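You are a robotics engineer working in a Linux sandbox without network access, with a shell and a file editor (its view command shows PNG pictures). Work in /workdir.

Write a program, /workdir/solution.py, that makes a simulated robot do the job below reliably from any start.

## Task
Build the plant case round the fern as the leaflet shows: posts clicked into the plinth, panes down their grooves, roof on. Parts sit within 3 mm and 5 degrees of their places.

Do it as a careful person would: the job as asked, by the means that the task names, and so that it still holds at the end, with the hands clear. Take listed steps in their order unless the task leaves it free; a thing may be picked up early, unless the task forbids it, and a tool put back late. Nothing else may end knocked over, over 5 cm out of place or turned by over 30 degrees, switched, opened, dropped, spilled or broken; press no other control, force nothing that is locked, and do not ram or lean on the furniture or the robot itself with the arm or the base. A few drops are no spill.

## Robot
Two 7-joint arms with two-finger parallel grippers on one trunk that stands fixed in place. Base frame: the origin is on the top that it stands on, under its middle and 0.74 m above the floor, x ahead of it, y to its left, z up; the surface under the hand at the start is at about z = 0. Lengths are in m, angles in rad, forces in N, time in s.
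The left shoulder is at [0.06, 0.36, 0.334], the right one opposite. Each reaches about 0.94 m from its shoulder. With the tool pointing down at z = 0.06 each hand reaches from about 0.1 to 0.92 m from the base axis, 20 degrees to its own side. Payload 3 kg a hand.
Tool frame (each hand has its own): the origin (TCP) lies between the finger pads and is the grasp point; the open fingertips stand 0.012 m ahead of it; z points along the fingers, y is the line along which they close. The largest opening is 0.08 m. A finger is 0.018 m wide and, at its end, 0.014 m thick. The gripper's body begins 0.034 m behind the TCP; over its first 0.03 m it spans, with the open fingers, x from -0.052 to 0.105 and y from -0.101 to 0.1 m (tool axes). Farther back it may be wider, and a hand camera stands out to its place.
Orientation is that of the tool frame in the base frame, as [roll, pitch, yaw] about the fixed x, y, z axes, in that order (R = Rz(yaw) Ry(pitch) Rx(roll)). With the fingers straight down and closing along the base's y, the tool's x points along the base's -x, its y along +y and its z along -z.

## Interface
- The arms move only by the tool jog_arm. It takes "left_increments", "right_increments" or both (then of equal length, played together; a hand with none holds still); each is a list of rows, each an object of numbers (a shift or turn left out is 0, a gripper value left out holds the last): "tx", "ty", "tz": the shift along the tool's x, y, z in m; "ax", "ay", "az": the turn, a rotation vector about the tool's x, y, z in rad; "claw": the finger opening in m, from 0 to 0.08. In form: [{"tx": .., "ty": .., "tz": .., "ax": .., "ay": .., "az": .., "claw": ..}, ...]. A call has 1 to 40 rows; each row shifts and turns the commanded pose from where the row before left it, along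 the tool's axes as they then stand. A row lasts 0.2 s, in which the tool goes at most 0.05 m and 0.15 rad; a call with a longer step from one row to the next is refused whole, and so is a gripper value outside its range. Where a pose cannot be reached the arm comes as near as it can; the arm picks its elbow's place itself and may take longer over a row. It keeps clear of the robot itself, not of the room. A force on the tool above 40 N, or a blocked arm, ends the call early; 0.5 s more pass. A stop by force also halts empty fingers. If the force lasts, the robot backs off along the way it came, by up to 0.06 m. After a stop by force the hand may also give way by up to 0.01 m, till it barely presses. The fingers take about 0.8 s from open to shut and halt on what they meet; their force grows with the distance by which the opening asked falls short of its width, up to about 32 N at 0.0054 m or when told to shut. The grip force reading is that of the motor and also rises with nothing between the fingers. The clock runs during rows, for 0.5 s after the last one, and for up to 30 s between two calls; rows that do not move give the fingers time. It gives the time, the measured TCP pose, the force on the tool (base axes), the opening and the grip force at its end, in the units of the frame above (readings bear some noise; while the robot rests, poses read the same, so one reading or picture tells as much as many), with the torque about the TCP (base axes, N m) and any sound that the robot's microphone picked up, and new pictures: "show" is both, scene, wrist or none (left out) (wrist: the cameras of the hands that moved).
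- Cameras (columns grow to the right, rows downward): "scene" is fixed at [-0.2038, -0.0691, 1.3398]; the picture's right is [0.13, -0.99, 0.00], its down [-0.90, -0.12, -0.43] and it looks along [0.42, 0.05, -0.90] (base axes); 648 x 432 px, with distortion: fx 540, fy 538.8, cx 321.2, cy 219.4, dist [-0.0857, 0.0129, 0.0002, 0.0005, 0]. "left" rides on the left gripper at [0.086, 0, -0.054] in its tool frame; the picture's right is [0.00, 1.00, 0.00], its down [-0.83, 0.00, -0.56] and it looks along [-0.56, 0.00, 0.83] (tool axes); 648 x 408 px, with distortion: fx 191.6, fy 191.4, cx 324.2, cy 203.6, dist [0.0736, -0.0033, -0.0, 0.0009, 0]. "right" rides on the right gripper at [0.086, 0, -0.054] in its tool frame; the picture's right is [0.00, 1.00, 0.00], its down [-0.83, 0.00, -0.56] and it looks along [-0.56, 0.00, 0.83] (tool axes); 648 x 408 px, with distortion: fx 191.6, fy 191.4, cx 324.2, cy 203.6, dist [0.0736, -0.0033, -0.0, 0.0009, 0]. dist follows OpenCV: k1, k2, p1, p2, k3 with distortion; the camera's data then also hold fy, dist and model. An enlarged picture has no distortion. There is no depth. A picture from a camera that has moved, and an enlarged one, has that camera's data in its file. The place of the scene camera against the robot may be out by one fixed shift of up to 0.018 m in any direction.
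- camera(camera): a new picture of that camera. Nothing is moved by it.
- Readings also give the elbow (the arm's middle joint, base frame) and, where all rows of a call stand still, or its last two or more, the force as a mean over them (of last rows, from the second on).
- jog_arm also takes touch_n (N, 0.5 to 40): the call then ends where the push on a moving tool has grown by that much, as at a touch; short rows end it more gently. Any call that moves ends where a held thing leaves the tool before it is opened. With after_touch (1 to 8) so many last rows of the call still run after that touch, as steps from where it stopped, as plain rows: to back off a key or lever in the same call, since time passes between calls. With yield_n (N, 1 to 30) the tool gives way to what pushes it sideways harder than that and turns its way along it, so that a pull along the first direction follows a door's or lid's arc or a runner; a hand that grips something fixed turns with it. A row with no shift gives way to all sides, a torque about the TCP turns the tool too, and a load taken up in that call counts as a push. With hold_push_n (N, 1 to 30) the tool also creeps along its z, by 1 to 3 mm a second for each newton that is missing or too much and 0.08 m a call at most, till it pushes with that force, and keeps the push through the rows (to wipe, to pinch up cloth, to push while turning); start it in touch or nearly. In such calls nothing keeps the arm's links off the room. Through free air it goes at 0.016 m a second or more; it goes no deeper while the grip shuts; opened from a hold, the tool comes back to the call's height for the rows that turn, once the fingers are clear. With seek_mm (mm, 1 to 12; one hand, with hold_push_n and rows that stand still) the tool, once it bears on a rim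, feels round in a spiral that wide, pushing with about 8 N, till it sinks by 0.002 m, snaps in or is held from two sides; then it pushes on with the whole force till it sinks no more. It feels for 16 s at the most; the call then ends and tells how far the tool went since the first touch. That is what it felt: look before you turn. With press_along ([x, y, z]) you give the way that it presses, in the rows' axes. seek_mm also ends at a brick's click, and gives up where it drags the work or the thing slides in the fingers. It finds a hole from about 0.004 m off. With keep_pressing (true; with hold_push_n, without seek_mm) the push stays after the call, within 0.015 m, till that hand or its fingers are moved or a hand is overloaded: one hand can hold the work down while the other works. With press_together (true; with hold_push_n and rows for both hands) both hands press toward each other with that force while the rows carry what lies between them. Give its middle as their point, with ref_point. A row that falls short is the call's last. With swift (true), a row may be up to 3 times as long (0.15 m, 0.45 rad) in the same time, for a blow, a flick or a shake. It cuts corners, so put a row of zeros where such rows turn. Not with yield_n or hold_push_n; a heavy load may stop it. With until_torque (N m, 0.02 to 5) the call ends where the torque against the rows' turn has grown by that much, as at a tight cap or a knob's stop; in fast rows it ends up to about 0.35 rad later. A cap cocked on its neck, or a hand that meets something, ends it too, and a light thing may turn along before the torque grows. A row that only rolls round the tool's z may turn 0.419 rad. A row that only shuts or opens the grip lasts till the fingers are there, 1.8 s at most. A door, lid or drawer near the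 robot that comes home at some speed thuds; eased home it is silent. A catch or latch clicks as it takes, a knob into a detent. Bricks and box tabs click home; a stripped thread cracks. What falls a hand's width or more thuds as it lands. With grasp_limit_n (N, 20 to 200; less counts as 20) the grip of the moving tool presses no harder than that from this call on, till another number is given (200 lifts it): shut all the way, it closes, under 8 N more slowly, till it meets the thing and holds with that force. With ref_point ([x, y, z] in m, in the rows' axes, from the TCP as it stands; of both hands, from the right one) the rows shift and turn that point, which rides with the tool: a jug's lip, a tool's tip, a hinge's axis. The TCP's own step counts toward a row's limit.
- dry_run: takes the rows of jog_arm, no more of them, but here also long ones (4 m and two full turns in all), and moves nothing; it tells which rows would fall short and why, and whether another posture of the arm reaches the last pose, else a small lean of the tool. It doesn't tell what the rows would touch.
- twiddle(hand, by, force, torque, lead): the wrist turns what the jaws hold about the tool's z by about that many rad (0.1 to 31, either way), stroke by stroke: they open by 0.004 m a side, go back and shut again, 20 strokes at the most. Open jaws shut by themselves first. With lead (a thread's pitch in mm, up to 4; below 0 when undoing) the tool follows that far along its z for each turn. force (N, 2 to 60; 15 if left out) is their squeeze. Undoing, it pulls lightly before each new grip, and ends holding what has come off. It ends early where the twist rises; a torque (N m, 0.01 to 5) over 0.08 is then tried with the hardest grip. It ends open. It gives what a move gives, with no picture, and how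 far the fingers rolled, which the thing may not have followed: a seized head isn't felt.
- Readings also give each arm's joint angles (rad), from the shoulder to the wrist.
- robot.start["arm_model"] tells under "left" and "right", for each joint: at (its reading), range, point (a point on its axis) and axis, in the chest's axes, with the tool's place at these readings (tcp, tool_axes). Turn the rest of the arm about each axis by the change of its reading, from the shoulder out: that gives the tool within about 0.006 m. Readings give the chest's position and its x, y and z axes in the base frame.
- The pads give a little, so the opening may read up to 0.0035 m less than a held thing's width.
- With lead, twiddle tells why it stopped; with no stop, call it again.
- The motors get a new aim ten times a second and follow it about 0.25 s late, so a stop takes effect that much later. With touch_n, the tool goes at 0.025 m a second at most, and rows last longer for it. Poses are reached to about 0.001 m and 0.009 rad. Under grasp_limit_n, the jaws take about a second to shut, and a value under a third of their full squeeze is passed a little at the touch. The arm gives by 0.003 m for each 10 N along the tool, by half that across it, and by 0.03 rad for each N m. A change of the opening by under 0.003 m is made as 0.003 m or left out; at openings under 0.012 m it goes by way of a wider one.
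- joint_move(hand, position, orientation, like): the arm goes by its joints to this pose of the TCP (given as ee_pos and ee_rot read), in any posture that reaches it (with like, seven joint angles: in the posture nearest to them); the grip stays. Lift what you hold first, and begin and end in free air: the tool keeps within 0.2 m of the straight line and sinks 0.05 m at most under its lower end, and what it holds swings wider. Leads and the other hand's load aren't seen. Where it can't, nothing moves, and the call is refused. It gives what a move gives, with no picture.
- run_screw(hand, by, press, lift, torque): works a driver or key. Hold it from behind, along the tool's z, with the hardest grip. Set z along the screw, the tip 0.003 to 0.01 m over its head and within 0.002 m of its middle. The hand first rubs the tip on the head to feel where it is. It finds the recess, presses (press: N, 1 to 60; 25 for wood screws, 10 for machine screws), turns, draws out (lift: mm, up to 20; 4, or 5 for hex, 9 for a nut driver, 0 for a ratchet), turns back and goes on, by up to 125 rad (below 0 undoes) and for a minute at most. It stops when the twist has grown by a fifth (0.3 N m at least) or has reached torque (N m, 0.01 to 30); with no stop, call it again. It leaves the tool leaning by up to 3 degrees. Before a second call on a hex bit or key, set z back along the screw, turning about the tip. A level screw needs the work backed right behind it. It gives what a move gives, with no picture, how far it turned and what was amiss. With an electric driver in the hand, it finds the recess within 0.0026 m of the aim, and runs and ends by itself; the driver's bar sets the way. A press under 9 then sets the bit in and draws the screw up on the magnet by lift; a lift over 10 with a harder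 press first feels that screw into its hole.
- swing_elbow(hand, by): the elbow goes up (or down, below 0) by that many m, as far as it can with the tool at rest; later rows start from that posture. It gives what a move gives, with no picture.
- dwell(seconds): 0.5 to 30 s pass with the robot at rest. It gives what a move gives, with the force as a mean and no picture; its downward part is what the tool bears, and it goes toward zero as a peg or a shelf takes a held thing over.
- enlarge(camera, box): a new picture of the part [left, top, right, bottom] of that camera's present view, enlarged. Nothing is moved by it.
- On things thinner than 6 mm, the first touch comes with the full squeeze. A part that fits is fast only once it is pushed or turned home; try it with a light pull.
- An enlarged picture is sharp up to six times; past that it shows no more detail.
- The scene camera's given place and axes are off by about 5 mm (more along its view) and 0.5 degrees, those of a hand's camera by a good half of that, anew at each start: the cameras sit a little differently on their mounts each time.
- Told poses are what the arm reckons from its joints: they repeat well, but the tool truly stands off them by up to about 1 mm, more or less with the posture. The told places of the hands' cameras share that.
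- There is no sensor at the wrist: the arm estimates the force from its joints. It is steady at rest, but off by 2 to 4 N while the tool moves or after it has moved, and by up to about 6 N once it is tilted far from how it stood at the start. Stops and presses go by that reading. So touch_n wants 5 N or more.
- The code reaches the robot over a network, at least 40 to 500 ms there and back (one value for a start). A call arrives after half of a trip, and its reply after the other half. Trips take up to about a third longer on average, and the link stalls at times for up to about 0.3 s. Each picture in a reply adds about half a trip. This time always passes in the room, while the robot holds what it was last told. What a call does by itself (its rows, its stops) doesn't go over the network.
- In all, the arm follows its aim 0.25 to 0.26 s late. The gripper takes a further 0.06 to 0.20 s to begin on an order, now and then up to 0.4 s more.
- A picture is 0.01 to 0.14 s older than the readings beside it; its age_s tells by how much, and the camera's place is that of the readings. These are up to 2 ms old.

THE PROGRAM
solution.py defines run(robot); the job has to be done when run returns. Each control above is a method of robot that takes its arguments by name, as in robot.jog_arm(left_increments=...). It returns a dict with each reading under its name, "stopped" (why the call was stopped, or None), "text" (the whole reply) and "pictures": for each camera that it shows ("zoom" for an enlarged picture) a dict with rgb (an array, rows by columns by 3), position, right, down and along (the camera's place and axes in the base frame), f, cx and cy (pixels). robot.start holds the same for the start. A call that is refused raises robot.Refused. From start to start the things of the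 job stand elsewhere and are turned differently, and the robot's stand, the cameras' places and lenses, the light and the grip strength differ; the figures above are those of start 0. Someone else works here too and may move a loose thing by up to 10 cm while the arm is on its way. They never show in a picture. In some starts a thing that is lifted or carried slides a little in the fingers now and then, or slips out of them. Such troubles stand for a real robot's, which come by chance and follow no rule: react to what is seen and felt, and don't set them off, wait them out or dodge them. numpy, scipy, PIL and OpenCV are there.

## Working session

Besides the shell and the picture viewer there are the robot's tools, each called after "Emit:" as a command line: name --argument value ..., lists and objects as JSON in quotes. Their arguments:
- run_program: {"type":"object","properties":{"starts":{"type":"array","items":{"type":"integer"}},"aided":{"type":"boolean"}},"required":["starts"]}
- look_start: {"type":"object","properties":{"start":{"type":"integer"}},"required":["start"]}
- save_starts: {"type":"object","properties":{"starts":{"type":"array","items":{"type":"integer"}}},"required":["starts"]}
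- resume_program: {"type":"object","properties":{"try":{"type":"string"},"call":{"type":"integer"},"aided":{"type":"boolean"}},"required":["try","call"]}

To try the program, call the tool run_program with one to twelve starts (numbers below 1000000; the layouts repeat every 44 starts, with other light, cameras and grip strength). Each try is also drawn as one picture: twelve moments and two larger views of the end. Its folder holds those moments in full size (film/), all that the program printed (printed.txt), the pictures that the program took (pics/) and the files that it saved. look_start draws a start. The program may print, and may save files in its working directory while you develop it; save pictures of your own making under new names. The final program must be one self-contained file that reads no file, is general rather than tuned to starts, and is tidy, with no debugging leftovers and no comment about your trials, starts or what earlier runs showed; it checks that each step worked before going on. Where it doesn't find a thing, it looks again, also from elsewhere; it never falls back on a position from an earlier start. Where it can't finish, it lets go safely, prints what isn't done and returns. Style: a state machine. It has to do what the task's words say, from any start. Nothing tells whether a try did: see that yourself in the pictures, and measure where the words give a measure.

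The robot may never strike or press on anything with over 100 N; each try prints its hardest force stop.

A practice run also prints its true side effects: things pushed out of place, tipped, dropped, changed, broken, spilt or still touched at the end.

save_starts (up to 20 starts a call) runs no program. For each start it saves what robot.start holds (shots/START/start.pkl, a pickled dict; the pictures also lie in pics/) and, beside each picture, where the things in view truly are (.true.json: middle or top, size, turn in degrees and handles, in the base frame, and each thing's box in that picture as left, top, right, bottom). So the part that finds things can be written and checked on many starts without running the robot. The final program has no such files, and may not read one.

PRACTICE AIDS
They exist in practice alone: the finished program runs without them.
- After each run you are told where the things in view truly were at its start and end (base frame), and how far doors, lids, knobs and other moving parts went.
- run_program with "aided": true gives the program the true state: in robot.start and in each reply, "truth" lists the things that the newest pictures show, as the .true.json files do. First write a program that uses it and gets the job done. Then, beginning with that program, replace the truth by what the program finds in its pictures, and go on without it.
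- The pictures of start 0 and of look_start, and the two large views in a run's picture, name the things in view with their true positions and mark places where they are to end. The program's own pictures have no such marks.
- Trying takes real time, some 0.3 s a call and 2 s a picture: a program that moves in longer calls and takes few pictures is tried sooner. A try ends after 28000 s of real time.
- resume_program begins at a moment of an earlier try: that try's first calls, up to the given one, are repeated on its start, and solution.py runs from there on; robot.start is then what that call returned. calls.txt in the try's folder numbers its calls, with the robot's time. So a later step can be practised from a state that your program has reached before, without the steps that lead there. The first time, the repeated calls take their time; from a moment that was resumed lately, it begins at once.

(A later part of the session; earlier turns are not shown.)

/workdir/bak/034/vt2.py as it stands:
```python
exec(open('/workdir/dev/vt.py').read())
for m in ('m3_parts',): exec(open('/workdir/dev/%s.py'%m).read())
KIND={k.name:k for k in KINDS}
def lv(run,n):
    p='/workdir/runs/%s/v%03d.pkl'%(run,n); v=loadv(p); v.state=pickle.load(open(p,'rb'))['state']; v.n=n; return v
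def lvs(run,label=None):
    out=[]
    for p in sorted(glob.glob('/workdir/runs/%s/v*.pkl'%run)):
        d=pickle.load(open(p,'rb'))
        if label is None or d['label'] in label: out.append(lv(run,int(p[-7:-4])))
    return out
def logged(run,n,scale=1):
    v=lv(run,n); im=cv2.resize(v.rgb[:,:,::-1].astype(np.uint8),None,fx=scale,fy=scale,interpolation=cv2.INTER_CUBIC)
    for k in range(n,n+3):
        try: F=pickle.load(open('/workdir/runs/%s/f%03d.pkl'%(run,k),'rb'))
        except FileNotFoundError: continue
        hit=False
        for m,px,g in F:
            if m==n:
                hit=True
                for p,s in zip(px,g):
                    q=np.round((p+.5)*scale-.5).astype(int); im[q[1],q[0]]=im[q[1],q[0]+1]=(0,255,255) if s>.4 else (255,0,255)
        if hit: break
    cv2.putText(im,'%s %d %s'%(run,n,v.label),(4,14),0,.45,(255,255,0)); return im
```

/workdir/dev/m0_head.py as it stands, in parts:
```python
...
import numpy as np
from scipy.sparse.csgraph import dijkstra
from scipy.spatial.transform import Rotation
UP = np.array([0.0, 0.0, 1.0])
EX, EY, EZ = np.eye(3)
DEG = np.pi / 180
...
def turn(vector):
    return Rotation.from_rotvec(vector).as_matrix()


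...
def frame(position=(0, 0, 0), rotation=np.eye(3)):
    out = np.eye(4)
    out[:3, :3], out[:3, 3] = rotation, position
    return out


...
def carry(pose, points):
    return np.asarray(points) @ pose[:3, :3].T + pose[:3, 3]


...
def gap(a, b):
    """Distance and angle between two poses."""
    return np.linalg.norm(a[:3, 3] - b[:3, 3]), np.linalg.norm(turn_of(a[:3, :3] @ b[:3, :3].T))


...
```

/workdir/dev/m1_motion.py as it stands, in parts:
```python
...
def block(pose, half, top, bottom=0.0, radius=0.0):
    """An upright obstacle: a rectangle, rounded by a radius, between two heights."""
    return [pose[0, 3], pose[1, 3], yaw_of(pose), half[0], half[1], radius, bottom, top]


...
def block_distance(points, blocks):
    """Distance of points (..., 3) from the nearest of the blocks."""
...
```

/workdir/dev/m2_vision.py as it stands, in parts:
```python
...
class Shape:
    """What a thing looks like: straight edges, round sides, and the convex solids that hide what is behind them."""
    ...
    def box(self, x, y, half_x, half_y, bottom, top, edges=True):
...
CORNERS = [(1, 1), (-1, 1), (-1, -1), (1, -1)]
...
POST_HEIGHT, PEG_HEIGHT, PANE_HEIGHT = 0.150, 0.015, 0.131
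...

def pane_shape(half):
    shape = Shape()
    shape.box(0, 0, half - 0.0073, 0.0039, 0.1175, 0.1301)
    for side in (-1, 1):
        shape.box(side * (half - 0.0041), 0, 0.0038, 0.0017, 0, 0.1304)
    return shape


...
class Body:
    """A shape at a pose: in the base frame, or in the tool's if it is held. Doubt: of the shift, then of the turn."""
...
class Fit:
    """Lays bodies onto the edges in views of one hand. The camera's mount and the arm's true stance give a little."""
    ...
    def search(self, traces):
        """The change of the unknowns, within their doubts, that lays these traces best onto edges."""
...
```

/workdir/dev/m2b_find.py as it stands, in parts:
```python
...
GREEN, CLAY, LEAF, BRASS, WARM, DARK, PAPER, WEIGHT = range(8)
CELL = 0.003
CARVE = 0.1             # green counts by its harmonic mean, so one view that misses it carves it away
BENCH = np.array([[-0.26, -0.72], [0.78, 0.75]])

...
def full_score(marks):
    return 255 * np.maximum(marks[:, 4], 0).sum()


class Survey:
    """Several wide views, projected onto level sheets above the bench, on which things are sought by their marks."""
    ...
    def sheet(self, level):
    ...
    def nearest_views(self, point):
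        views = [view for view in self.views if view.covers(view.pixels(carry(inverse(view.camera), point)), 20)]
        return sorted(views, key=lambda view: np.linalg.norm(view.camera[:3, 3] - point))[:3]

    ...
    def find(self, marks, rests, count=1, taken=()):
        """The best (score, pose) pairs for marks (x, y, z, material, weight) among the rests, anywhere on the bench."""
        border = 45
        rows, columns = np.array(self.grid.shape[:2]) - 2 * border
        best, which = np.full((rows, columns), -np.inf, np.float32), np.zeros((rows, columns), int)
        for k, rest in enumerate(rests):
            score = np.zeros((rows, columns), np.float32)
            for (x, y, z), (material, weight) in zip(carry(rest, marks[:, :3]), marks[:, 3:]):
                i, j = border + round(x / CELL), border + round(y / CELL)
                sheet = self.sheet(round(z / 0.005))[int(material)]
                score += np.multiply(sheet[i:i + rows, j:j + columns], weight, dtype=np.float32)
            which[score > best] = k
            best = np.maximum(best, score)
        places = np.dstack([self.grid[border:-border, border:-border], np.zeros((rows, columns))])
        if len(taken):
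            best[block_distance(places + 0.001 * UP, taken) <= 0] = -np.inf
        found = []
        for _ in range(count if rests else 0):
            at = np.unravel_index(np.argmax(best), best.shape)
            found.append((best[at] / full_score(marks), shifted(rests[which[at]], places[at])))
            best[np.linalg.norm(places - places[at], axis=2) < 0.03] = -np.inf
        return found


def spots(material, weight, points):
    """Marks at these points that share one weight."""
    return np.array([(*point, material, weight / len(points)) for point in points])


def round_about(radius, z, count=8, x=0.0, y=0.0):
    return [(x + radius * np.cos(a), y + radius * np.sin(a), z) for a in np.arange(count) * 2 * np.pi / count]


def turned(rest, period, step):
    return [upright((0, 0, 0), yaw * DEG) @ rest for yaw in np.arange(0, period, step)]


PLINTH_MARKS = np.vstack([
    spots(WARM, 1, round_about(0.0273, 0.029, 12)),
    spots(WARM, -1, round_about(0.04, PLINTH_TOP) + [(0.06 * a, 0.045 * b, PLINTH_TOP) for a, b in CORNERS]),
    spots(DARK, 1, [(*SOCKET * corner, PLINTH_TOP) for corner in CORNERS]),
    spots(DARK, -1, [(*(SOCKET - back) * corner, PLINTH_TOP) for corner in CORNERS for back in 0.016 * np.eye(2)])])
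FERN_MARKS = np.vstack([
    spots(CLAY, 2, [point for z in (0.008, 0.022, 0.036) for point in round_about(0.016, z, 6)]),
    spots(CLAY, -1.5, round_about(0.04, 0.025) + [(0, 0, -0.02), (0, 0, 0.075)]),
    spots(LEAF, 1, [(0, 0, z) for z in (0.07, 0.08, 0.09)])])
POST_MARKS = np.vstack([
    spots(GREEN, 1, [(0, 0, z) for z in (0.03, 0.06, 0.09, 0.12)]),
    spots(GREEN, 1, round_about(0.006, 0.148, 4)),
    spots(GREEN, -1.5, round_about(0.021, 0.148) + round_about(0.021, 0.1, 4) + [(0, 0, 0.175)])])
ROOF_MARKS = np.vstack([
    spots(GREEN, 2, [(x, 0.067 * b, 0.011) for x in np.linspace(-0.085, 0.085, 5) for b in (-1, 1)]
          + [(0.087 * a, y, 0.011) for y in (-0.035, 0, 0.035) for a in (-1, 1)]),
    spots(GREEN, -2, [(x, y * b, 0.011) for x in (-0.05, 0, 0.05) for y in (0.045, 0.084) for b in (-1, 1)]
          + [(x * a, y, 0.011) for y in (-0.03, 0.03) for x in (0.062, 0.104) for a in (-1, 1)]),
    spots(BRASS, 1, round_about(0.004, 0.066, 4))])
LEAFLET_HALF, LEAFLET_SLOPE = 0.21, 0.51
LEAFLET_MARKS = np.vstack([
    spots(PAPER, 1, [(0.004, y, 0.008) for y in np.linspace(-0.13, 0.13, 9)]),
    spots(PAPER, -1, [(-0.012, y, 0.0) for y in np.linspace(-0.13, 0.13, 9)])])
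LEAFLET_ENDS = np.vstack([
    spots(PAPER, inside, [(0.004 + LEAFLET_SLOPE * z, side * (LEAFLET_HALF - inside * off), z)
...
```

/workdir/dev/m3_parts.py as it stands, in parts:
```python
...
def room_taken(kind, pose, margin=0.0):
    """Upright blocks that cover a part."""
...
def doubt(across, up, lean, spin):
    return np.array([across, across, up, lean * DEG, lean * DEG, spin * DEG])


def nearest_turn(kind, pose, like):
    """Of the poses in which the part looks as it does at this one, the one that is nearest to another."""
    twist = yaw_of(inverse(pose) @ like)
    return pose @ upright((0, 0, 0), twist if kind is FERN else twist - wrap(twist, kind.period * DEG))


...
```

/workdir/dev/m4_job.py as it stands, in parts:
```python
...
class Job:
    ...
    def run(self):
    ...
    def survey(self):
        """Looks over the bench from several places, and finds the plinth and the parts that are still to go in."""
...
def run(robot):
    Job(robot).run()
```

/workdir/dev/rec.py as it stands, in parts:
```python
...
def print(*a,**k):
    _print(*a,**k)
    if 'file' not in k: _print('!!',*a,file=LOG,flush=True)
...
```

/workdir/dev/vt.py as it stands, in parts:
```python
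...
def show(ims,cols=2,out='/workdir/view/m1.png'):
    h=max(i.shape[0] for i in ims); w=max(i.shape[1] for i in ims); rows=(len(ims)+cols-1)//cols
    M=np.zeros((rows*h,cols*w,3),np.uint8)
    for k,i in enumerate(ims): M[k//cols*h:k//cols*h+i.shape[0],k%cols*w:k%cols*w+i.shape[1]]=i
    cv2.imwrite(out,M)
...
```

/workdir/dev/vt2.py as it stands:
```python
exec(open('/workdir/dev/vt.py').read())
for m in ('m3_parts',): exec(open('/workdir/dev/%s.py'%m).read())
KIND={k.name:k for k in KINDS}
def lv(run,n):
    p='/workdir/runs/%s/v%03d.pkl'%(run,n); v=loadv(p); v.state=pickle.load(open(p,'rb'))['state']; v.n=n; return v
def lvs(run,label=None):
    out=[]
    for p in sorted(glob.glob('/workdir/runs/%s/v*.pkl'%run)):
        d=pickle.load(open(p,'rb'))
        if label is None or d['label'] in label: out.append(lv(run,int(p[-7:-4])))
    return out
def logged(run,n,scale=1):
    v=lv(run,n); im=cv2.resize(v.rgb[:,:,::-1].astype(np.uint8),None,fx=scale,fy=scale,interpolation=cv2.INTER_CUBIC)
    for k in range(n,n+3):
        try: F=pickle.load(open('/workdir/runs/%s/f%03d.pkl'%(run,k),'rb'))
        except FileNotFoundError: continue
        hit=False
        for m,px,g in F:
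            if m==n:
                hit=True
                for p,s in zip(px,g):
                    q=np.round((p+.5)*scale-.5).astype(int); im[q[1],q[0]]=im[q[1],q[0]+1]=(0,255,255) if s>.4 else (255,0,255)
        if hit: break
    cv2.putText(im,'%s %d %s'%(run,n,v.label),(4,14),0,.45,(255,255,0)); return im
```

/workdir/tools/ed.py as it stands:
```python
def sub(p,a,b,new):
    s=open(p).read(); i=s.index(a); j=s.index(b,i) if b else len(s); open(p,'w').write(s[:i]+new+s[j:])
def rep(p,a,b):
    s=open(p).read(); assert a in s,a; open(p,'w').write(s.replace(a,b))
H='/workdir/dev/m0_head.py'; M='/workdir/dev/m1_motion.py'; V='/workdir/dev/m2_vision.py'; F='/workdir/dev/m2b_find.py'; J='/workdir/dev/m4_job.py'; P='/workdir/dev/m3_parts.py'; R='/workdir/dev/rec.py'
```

View /workdir/view/m1.png

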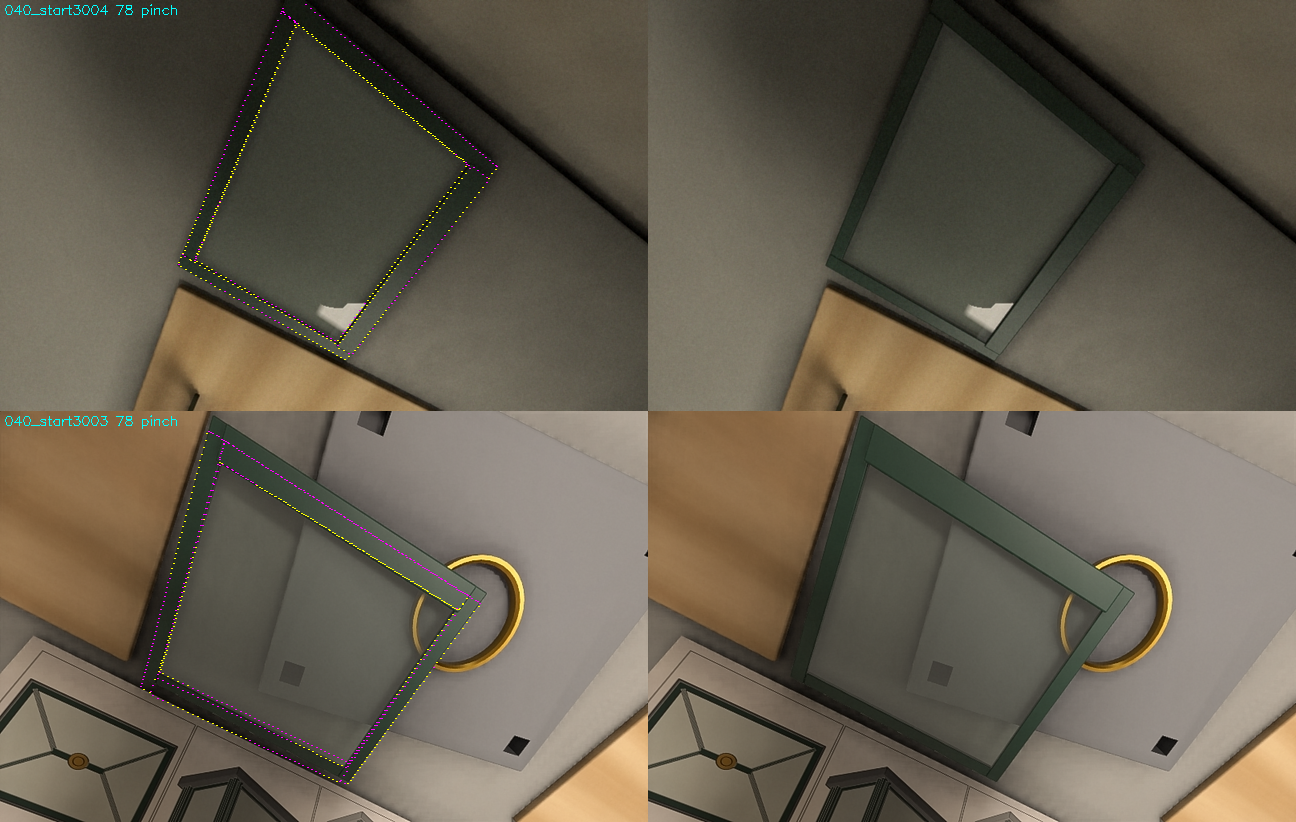

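```bash
cd /workdir && sed -n 30,60p dev/vt.py; python3 - <<'E'
import sys; sys.path.insert(0,'tools')
from ed import *
rep(H,'from scipy.sparse','from scipy.ndimage import gaussian_filter\nfrom scipy.sparse')
rep(V,'''def pane_shape(half):
    shape = Shape()
    shape.box(0, 0, half - 0.0073, 0.0039, 0.1175, 0.1301)
''','''def pane_shape(half, foot=False):
    """The lower bar counts only for a pane that is seen from its face."""
    shape = Shape()
    shape.box(0, 0, half - 0.0073, 0.0039, 0.1175, 0.1301)
    if foot:
        shape.box(0, 0, half - 0.008, 0.0017, 0, 0.008)
''')
rep(F,'''        return found


def spots''','''        return found


class Greenery:
    """How green each cell is in the space that a survey shows between two heights, but for the blocks that are taken."""

    def __init__(self, survey, low, high, taken):
        levels = range(round(low / 0.005), round(high / 0.005))
        green = np.dstack([survey.sheet(level)[GREEN] for level in levels]).astype(np.float32) / 255
        self.origin, self.step = np.r_[BENCH[0], levels[0] * 0.005], np.array([CELL, CELL, 0.005])
        cells = np.argwhere(green > 0.1)
        green[tuple(cells[block_distance(self.origin + cells * self.step, taken) < 0].T)] = 0
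        self.points = self.origin + np.argwhere(green > 0.3) * self.step
        self.blurred, self.sharp = (np.pad(gaussian_filter(green, blur / self.step), 1) for blur in (0.005, 0.0015))
        self.random = np.random.default_rng(0)

    def scores(self, green, marks, poses):
        points = (poses[:, :3, :3] @ marks[:, :3].T + poses[:, :3, 3:]).transpose(0, 2, 1)
        cells = np.clip(np.round((points - self.origin) / self.step).astype(int) + 1, 0, np.array(green.shape) - 1)
        return green[tuple(cells.T)].T @ marks[:, 4] * 255 / full_score(marks)

    def throws(self, marks, count):
        """Poses at random, each with one of its marks on a green cell."""
        poses = np.tile(np.eye(4), (count, 1, 1))
        poses[:, :3, :3] = Rotation.random(count, self.random).as_matrix()
        on = self.random.choice(marks[marks[:, 4] > 0, :3], count)
        poses[:, :3, 3] = self.random.choice(self.points, count) - (poses[:, :3, :3] @ on[..., None])[..., 0]
        return poses

    def breed(self, marks, poses):
        """Improves the best of the poses by ever smaller random steps. Returns (score, pose) pairs, the best first."""
        poses = poses[np.argsort(-self.scores(self.blurred, marks, poses))[:BROOD]]
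        for size in np.geomspace(1, 0.08, 24):
            steps = np.tile(np.eye(4), (BROOD * 16, 1, 1))
            steps[:, :3, :3] = turn(self.random.normal(size=(len(steps), 3)) * 0.2 * size)
            pivots = self.random.choice(marks[:, :3], len(steps))
            steps[:, :3, 3] = pivots - (steps[:, :3, :3] @ pivots[..., None])[..., 0]
            steps[:, :3, 3] += self.random.normal(size=pivots.shape) * 0.008 * size
            steps[::16] = np.eye(4)
            poses = np.repeat(poses, 16, 0) @ steps
            scores = self.scores(self.blurred if size > 0.2 else self.sharp, marks, poses).reshape(BROOD, 16)
            poses = poses[np.arange(BROOD) * 16 + scores.argmax(1)]
        return [(scores[k].max(), poses[k]) for k in np.argsort(-scores.max(1))]


def spots''')
rep(F,'''BENCH = np''','''BROOD = 300             # so many poses are improved side by side
BENCH = np''')
open(F,'a').write('''

def frame_marks(half):
    """The four bars of a pane's frame, for a search among all poses."""
    def ring(inset, count):
        corners = [((half - inset) * a, 0, (PANE_HEIGHT / 2 - inset) * b + PANE_HEIGHT / 2) for a, b in CORNERS]
        return np.linspace(corners, np.roll(corners, 1, 0), count, endpoint=False).reshape(-1, 3)
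    return np.vstack([spots(GREEN, 1, ring(0.0045, 7)), spots(GREEN, -0.4, ring(-0.009, 3)), spots(GREEN, -0.4, ring(0.024, 2))])
''')
E
cat > dev/t_pane.py <<'E'
exec(open('/workdir/dev/vt2.py').read())
import re
def FIT(f): return f
def run_one(run):
    V=lvs(run,['survey']); g=[v for v in V if v.size[0]==648 and v.lens.any()][-8:]
    L=open('/workdir/runs/%s/log.txt'%run).read(); t=eval(re.search(r"truth (\{.*\})",L).group(1)); K=KIND[t['name']]
    C=[(float(m[3]),frame(np.array(m[1].split(),float)/1000,Rotation.from_euler('xyz',np.array(m[2].split(),float),degrees=True).as_matrix())) for m in re.finditer(r"# cand <case \[(.*?)\] rot \[(.*?)\] sup ([\d.]+)",L)]
    if not C: return
    P=max(C,key=lambda c:c[0])[1]
    st=g[0].state; taken=[b for n,p in st['loose'] for b in room_taken(KIND[n],p,.006)]
    t0=time.time(); S=Survey(g); G=Greenery(S,0,.21,taken); t1=time.time(); M=frame_marks(K.size[0])
    R=G.breed(M,G.throws(M,30000)); t2=time.time()
    mid=lambda p:carry(p,UP*.0655)
    out=[]
    for s,p in R:
        if all(np.linalg.norm(mid(p)-mid(q))>.012 or abs(p[:3,2]@q[:3,2])<.95 for _,q in out): out.append((s,p))
        if len(out)==4: break
    print(run,K.name,'pts',len(G.points),'true score %.2f'%G.scores(G.sharp,M,P[None])[0],'t %.1f %.1f'%(t1-t0,t2-t1),'good %d'%sum(np.linalg.norm(mid(p)-mid(P))<.01 and abs(p[:3,2]@P[:3,2])>.97 for s,p in R))
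    for s,p in out:
        res=[]
        for q in (p,p@frame(UP*PANE_HEIGHT,turn(EY*np.pi))):
            b=Body(pane_shape(K.size[0],True),q)
            for sc in (1,.4): b.doubt=sc*doubt(.003,.003,3,3); Fit(S.nearest_views(mid(p)),[b]).run()
            res.append('%.2f (%.0fmm %.0fdeg)'%(b.support,1000*np.linalg.norm(mid(b.pose)-mid(P)),gap(nearest_turn(K,b.pose,P),P)[1]/DEG))
        print('   %.2f'%s,'d %.0f'%(1000*np.linalg.norm(mid(p)-mid(P))),'n %.0f h %.0f'%tuple(np.arccos(min(1,abs(p[:3,k]@P[:3,k])))/DEG for k in(1,2)),res)
for r in sys.argv[1:]: run_one(r)
E
python3 dev/t_pane.py 040_start300{0,1,3,4,5,6,7}
```

```text
def things(views):
    th={}
    for v in views:
        for t in v.rep.get('truth',[]): th.setdefault(t['name'],{})[tuple(np.round(t['centre'],2))]=t
    return {k:list(x.values()) for k,x in th.items()}
def tpose(t,z=None): return upright([*t['centre'][:2],t['foot_top_z'][0] if z is None else z],t['yaw']*DEG)
def tune(params,objective,step=0.0004,sweeps=2,names=None):
    for s in range(sweeps):
        for k in (names or params):
            c=params[k]; r=[]
            for d in (-step,0,step):
                params[k]=c+d; r.append(objective(params))
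            den=r[0]-2*r[1]+r[2]
            d=np.clip(0.5*(r[0]-r[2])/den,-2,2) if den<0 else 2*np.sign(r[2]-r[0])
            params[k]=c+d*step; print(k,'%.2f'%(params[k]*1000),'(%.1f %.1f %.1f)'%tuple(r),end=' | ',flush=True)
        print()
MOUNTS=pickle.load(open('/workdir/dev/mounts.pkl','rb'))

def loadcal(run):
    V=loadrun(run)
    for v in V: v.arm.mount=MOUNTS[run,v.hand]
    return V
040_start3000 long pane pts 1106723 true score 0.66 t 7.7 0.3 good 0
   0.40 d 963 n 52 h 25 ['0.10 (969mm 56deg)', '0.09 (963mm 151deg)']
   0.38 d 1033 n 51 h 61 ['0.27 (1028mm 114deg)', '0.24 (1029mm 124deg)']
   0.34 d 138 n 5 h 89 ['0.19 (136mm 90deg)', '0.19 (136mm 90deg)']
   0.34 d 854 n 79 h 69 ['0.11 (854mm 112deg)', '0.09 (854mm 87deg)']
040_start3001 short pane pts 1214241 true score 0.51 t 7.2 0.3 good 1
   0.84 d 8 n 6 h 2 ['0.43 (10mm 180deg)', '0.59 (6mm 6deg)']
   0.43 d 1060 n 46 h 61 ['0.07 (1055mm 145deg)', '0.07 (1048mm 67deg)']
   0.41 d 1067 n 52 h 30 ['0.06 (1061mm 170deg)', '0.06 (1061mm 55deg)']
   0.40 d 1066 n 53 h 35 ['0.07 (1074mm 159deg)', '0.07 (1074mm 68deg)']
040_start3003 long pane pts 1134497 true score 0.81 t 7.1 0.3 good 2
   0.83 d 3 n 1 h 1 ['0.44 (2mm 1deg)', '0.39 (4mm 174deg)']
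   0.43 d 793 n 60 h 29 ['0.08 (800mm 64deg)', '0.07 (794mm 157deg)']
   0.43 d 799 n 55 h 20 ['0.09 (796mm 58deg)', '0.11 (798mm 175deg)']
   0.42 d 19 n 16 h 88 ['0.26 (11mm 168deg)', '0.26 (11mm 175deg)']
040_start3004 long pane pts 1195852 true score 0.66 t 8.2 0.3 good 0
   0.42 d 1197 n 40 h 21 ['0.06 (1201mm 159deg)', '0.06 (1202mm 43deg)']
   0.41 d 1182 n 43 h 37 ['0.10 (1178mm 178deg)', '0.14 (1182mm 53deg)']
   0.38 d 1217 n 31 h 75 ['0.06 (1222mm 76deg)', '0.06 (1223mm 156deg)']
   0.36 d 1317 n 75 h 6 ['0.10 (1320mm 177deg)', '0.10 (1320mm 78deg)']
040_start3005 long pane pts 1089021 true score 0.77 t 8.1 0.3 good 0
   0.41 d 918 n 34 h 77 ['0.10 (914mm 155deg)', '0.10 (908mm 80deg)']
   0.39 d 901 n 43 h 70 ['0.11 (897mm 79deg)', '0.12 (906mm 154deg)']
   0.38 d 34 n 1 h 2 ['0.19 (37mm 2deg)', '0.10 (37mm 177deg)']
   0.37 d 941 n 25 h 30 ['0.07 (942mm 45deg)', '0.10 (945mm 163deg)']
040_start3006 long pane pts 1123868 true score 0.54 t 8.1 0.3 good 0
   0.41 d 934 n 37 h 61 ['0.10 (933mm 82deg)', '0.12 (935mm 178deg)']
   0.40 d 979 n 36 h 39 ['0.07 (981mm 180deg)', '0.09 (984mm 50deg)']
   0.40 d 68 n 53 h 50 ['0.21 (69mm 53deg)', '0.20 (70mm 128deg)']
   0.40 d 66 n 54 h 84 ['0.18 (63mm 87deg)', '0.19 (65mm 129deg)']
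040_start3007 long pane pts 1173597 true score 0.59 t 8.5 0.3 good 1
   0.65 d 4 n 3 h 3 ['0.34 (6mm 179deg)', '0.40 (4mm 1deg)']
   0.43 d 910 n 45 h 34 ['0.08 (914mm 173deg)', '0.05 (914mm 57deg)']
   0.39 d 911 n 39 h 41 ['0.06 (918mm 60deg)', '0.07 (919mm 170deg)']
   0.39 d 906 n 44 h 19 ['0.12 (905mm 46deg)', '0.13 (905mm 161deg)']
```

```bash
cd /workdir && cat > /tmp/pv.py <<'E'
exec(open('/workdir/dev/vt2.py').read())
ims=[]
for run in ['040_start3000','040_start3004','040_start3006']:
    V=lvs(run,['survey']); g=[v for v in V if v.lens.any()][-8:]; S=Survey(g)
    A=np.dstack([S.sheet(l)[GREEN] for l in range(0,42)])
    ims+=[cv2.cvtColor(A.max(2)[::-1,::-1],8),cv2.cvtColor(A[::-1,::-1,1],8)]
show(ims[::2]+ims[1::2],3)
E
python3 /tmp/pv.py
```

```text
(no output)
```

View /workdir/view/m1.png

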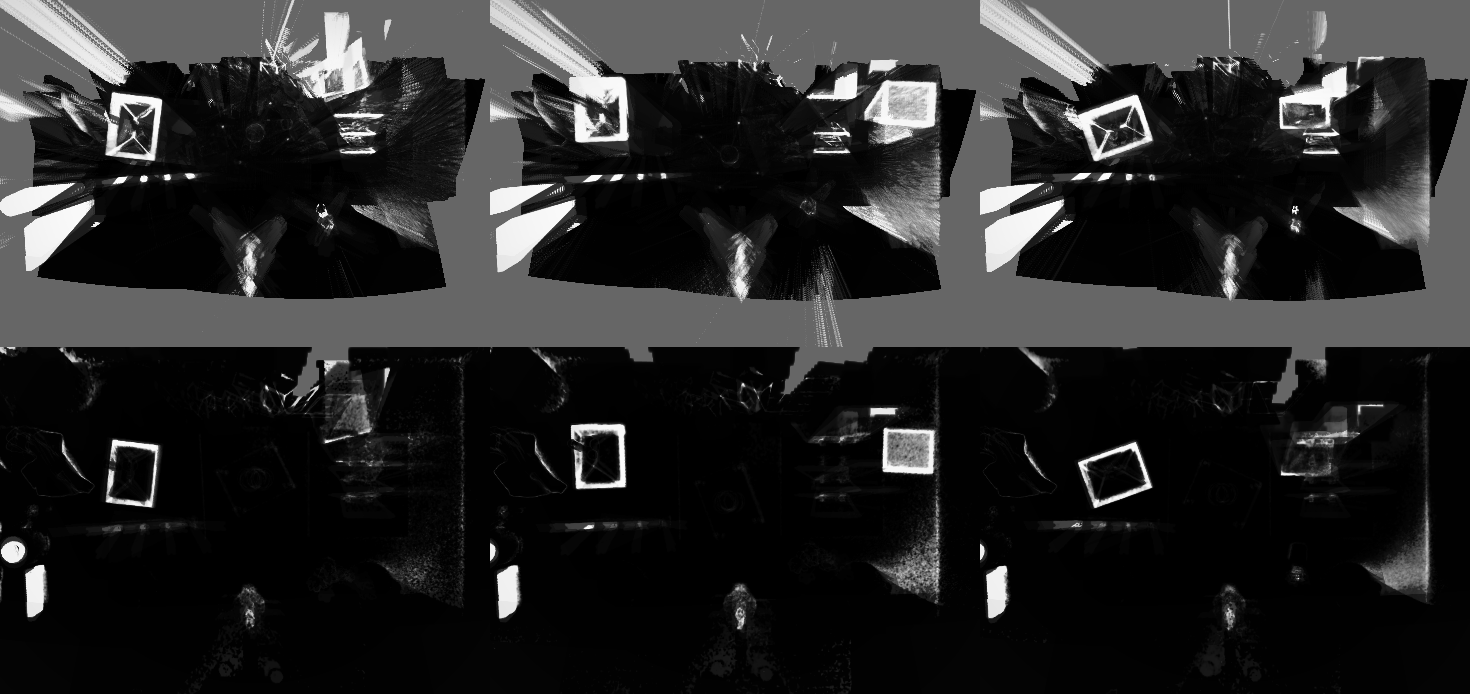

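```bash
cd /workdir && python3 - <<'E'
import sys; sys.path.insert(0,'tools')
from ed import *
sub(F,'''        cells = np.argwhere(green > 0.1)''','''        self.random = np.random.default_rng(0)

    def scores''','''        fine, coarse, wide = (gaussian_filter(green, blur / self.step) for blur in (0.0015, 0.004, 0.012))
        cells = np.argwhere((fine > 0.1) & (np.abs(fine - wide) > 0.02))
        hidden = tuple(cells[block_distance(self.origin + cells * self.step, taken) < 0].T)
        fine[hidden] = coarse[hidden] = 0
        self.points = self.origin + np.argwhere(fine - wide > 0.35) * self.step
        self.blurred, self.sharp = np.pad(coarse - wide, 1), np.pad(fine, 1)
''')
rep('/workdir/dev/t_pane.py',"for b in room_taken(KIND[n],p,.006)]","for b in room_taken(KIND[n],p,.006)]+[block(frame([-.4,0,0]),(.5,1),1,-1),block(frame([1.16,0,0]),(.5,1),1,-1)]")
E
python3 dev/t_pane.py 040_start300{0,1,3,4,5,6,7}
```

```text
040_start3000 long pane pts 21146 true score 0.66 t 7.2 0.3 good 1
   0.63 d 7 n 2 h 2 ['0.57 (3mm 1deg)', '0.41 (3mm 179deg)']
   0.46 d 23 n 10 h 87 ['0.19 (23mm 172deg)', '0.21 (21mm 90deg)']
   0.41 d 110 n 47 h 47 ['0.15 (114mm 48deg)', '0.17 (112mm 137deg)']
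   0.39 d 37 n 12 h 88 ['0.18 (29mm 170deg)', '0.17 (35mm 89deg)']
040_start3001 short pane pts 18002 true score 0.51 t 7.2 0.3 good 6
   0.87 d 6 n 7 h 2 ['0.59 (6mm 6deg)', '0.45 (6mm 179deg)']
   0.52 d 996 n 49 h 84 ['0.07 (1002mm 134deg)', '0.07 (999mm 88deg)']
   0.50 d 1083 n 57 h 87 ['0.07 (1088mm 125deg)', '0.08 (1089mm 99deg)']
   0.49 d 1020 n 66 h 17 ['0.06 (1017mm 72deg)', '0.08 (1017mm 159deg)']
040_start3003 long pane pts 20233 true score 0.81 t 7.2 0.3 good 5
   0.82 d 2 n 3 h 2 ['0.44 (2mm 1deg)', '0.38 (4mm 175deg)']
   0.62 d 13 n 7 h 4 ['0.36 (8mm 172deg)', '0.44 (3mm 1deg)']
   0.44 d 19 n 11 h 90 ['0.25 (15mm 167deg)', '0.29 (10mm 176deg)']
   0.43 d 22 n 17 h 87 ['0.26 (20mm 89deg)', '0.25 (19mm 91deg)']
040_start3004 long pane pts 20596 true score 0.66 t 7.3 0.3 good 0
   0.48 d 1170 n 41 h 15 ['0.12 (1168mm 45deg)', '0.17 (1167mm 175deg)']
   0.39 d 920 n 61 h 60 ['0.19 (920mm 128deg)', '0.30 (921mm 54deg)']Traceback (most recent call last):
  File "/workdir/dev/t_pane.py", line 26, in <module>
    for r in sys.argv[1:]: run_one(r)
                           ~~~~~~~^^^
  File "/workdir/dev/t_pane.py", line 23, in run_one
    for sc in (1,.4): b.doubt=sc*doubt(.003,.003,3,3); Fit(S.nearest_views(mid(p)),[b]).run()
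                                                       ~~~~~~~~~~~~~~~~~~~~~~~~~~~~~~~~~~~~^^
  File "<string>", line 362, in run
IndexError: list index out of range
```

```bash
cd /workdir && ls && ls dev bak && wc -l dev/m*.py && cat build.sh
```

```text
__pycache__
bak
build.sh
dev
pics
runs
shots
solution.py
start0
tools
view
bak:
020
024
028
029
032
034
038
039

dev:
base.py
ex1.py
ex2.py
ex3.py
ex4.py
ex5.py
ex6.py
ex7.py
ex8.py
exP1.py
exjob.py
fake.py
fake2.py
fake3.py
kin0.py
m0_head.py
m1_motion.py
m2_vision.py
m2b_find.py
m3_parts.py
m4_job.py
mounts.pkl
rec.py
t_all.py
t_aside.py
t_fern.py
t_fern2.py
t_leaf.py
t_model.py
t_pane.py
t_peg.py
t_plan.py
t_post.py
t_rail.py
t_ref.py
t_roof.py
t_surv.py
t_surv2.py
t_surv3.py
t_swing.py
t_x.py
t_y.py
vt.py
vt2.py
    89 dev/m0_head.py
   358 dev/m1_motion.py
   373 dev/m2_vision.py
   200 dev/m2b_find.py
   273 dev/m3_parts.py
   759 dev/m4_job.py
  2052 total
#!/bin/bash
# build.sh dev [RUN CALL] -> solution.py with recorder (resuming from a snapshot) ; build.sh final -> tidy
cd /workdir
if [ "$1" = final ]; then
  cat dev/m0_head.py dev/m1_motion.py dev/m2_vision.py dev/m2b_find.py dev/m3_parts.py dev/m4_job.py | python3 tools/strip.py > solution.py
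else
  cat dev/m0_head.py dev/m1_motion.py dev/m2_vision.py dev/m2b_find.py dev/m3_parts.py dev/m4_job.py dev/rec.py > solution.py
  [ -n "$2" ] && echo "RESUME=('$2',$3)" >> solution.py
fi
python3 -m py_compile solution.py && wc -l solution.py
```

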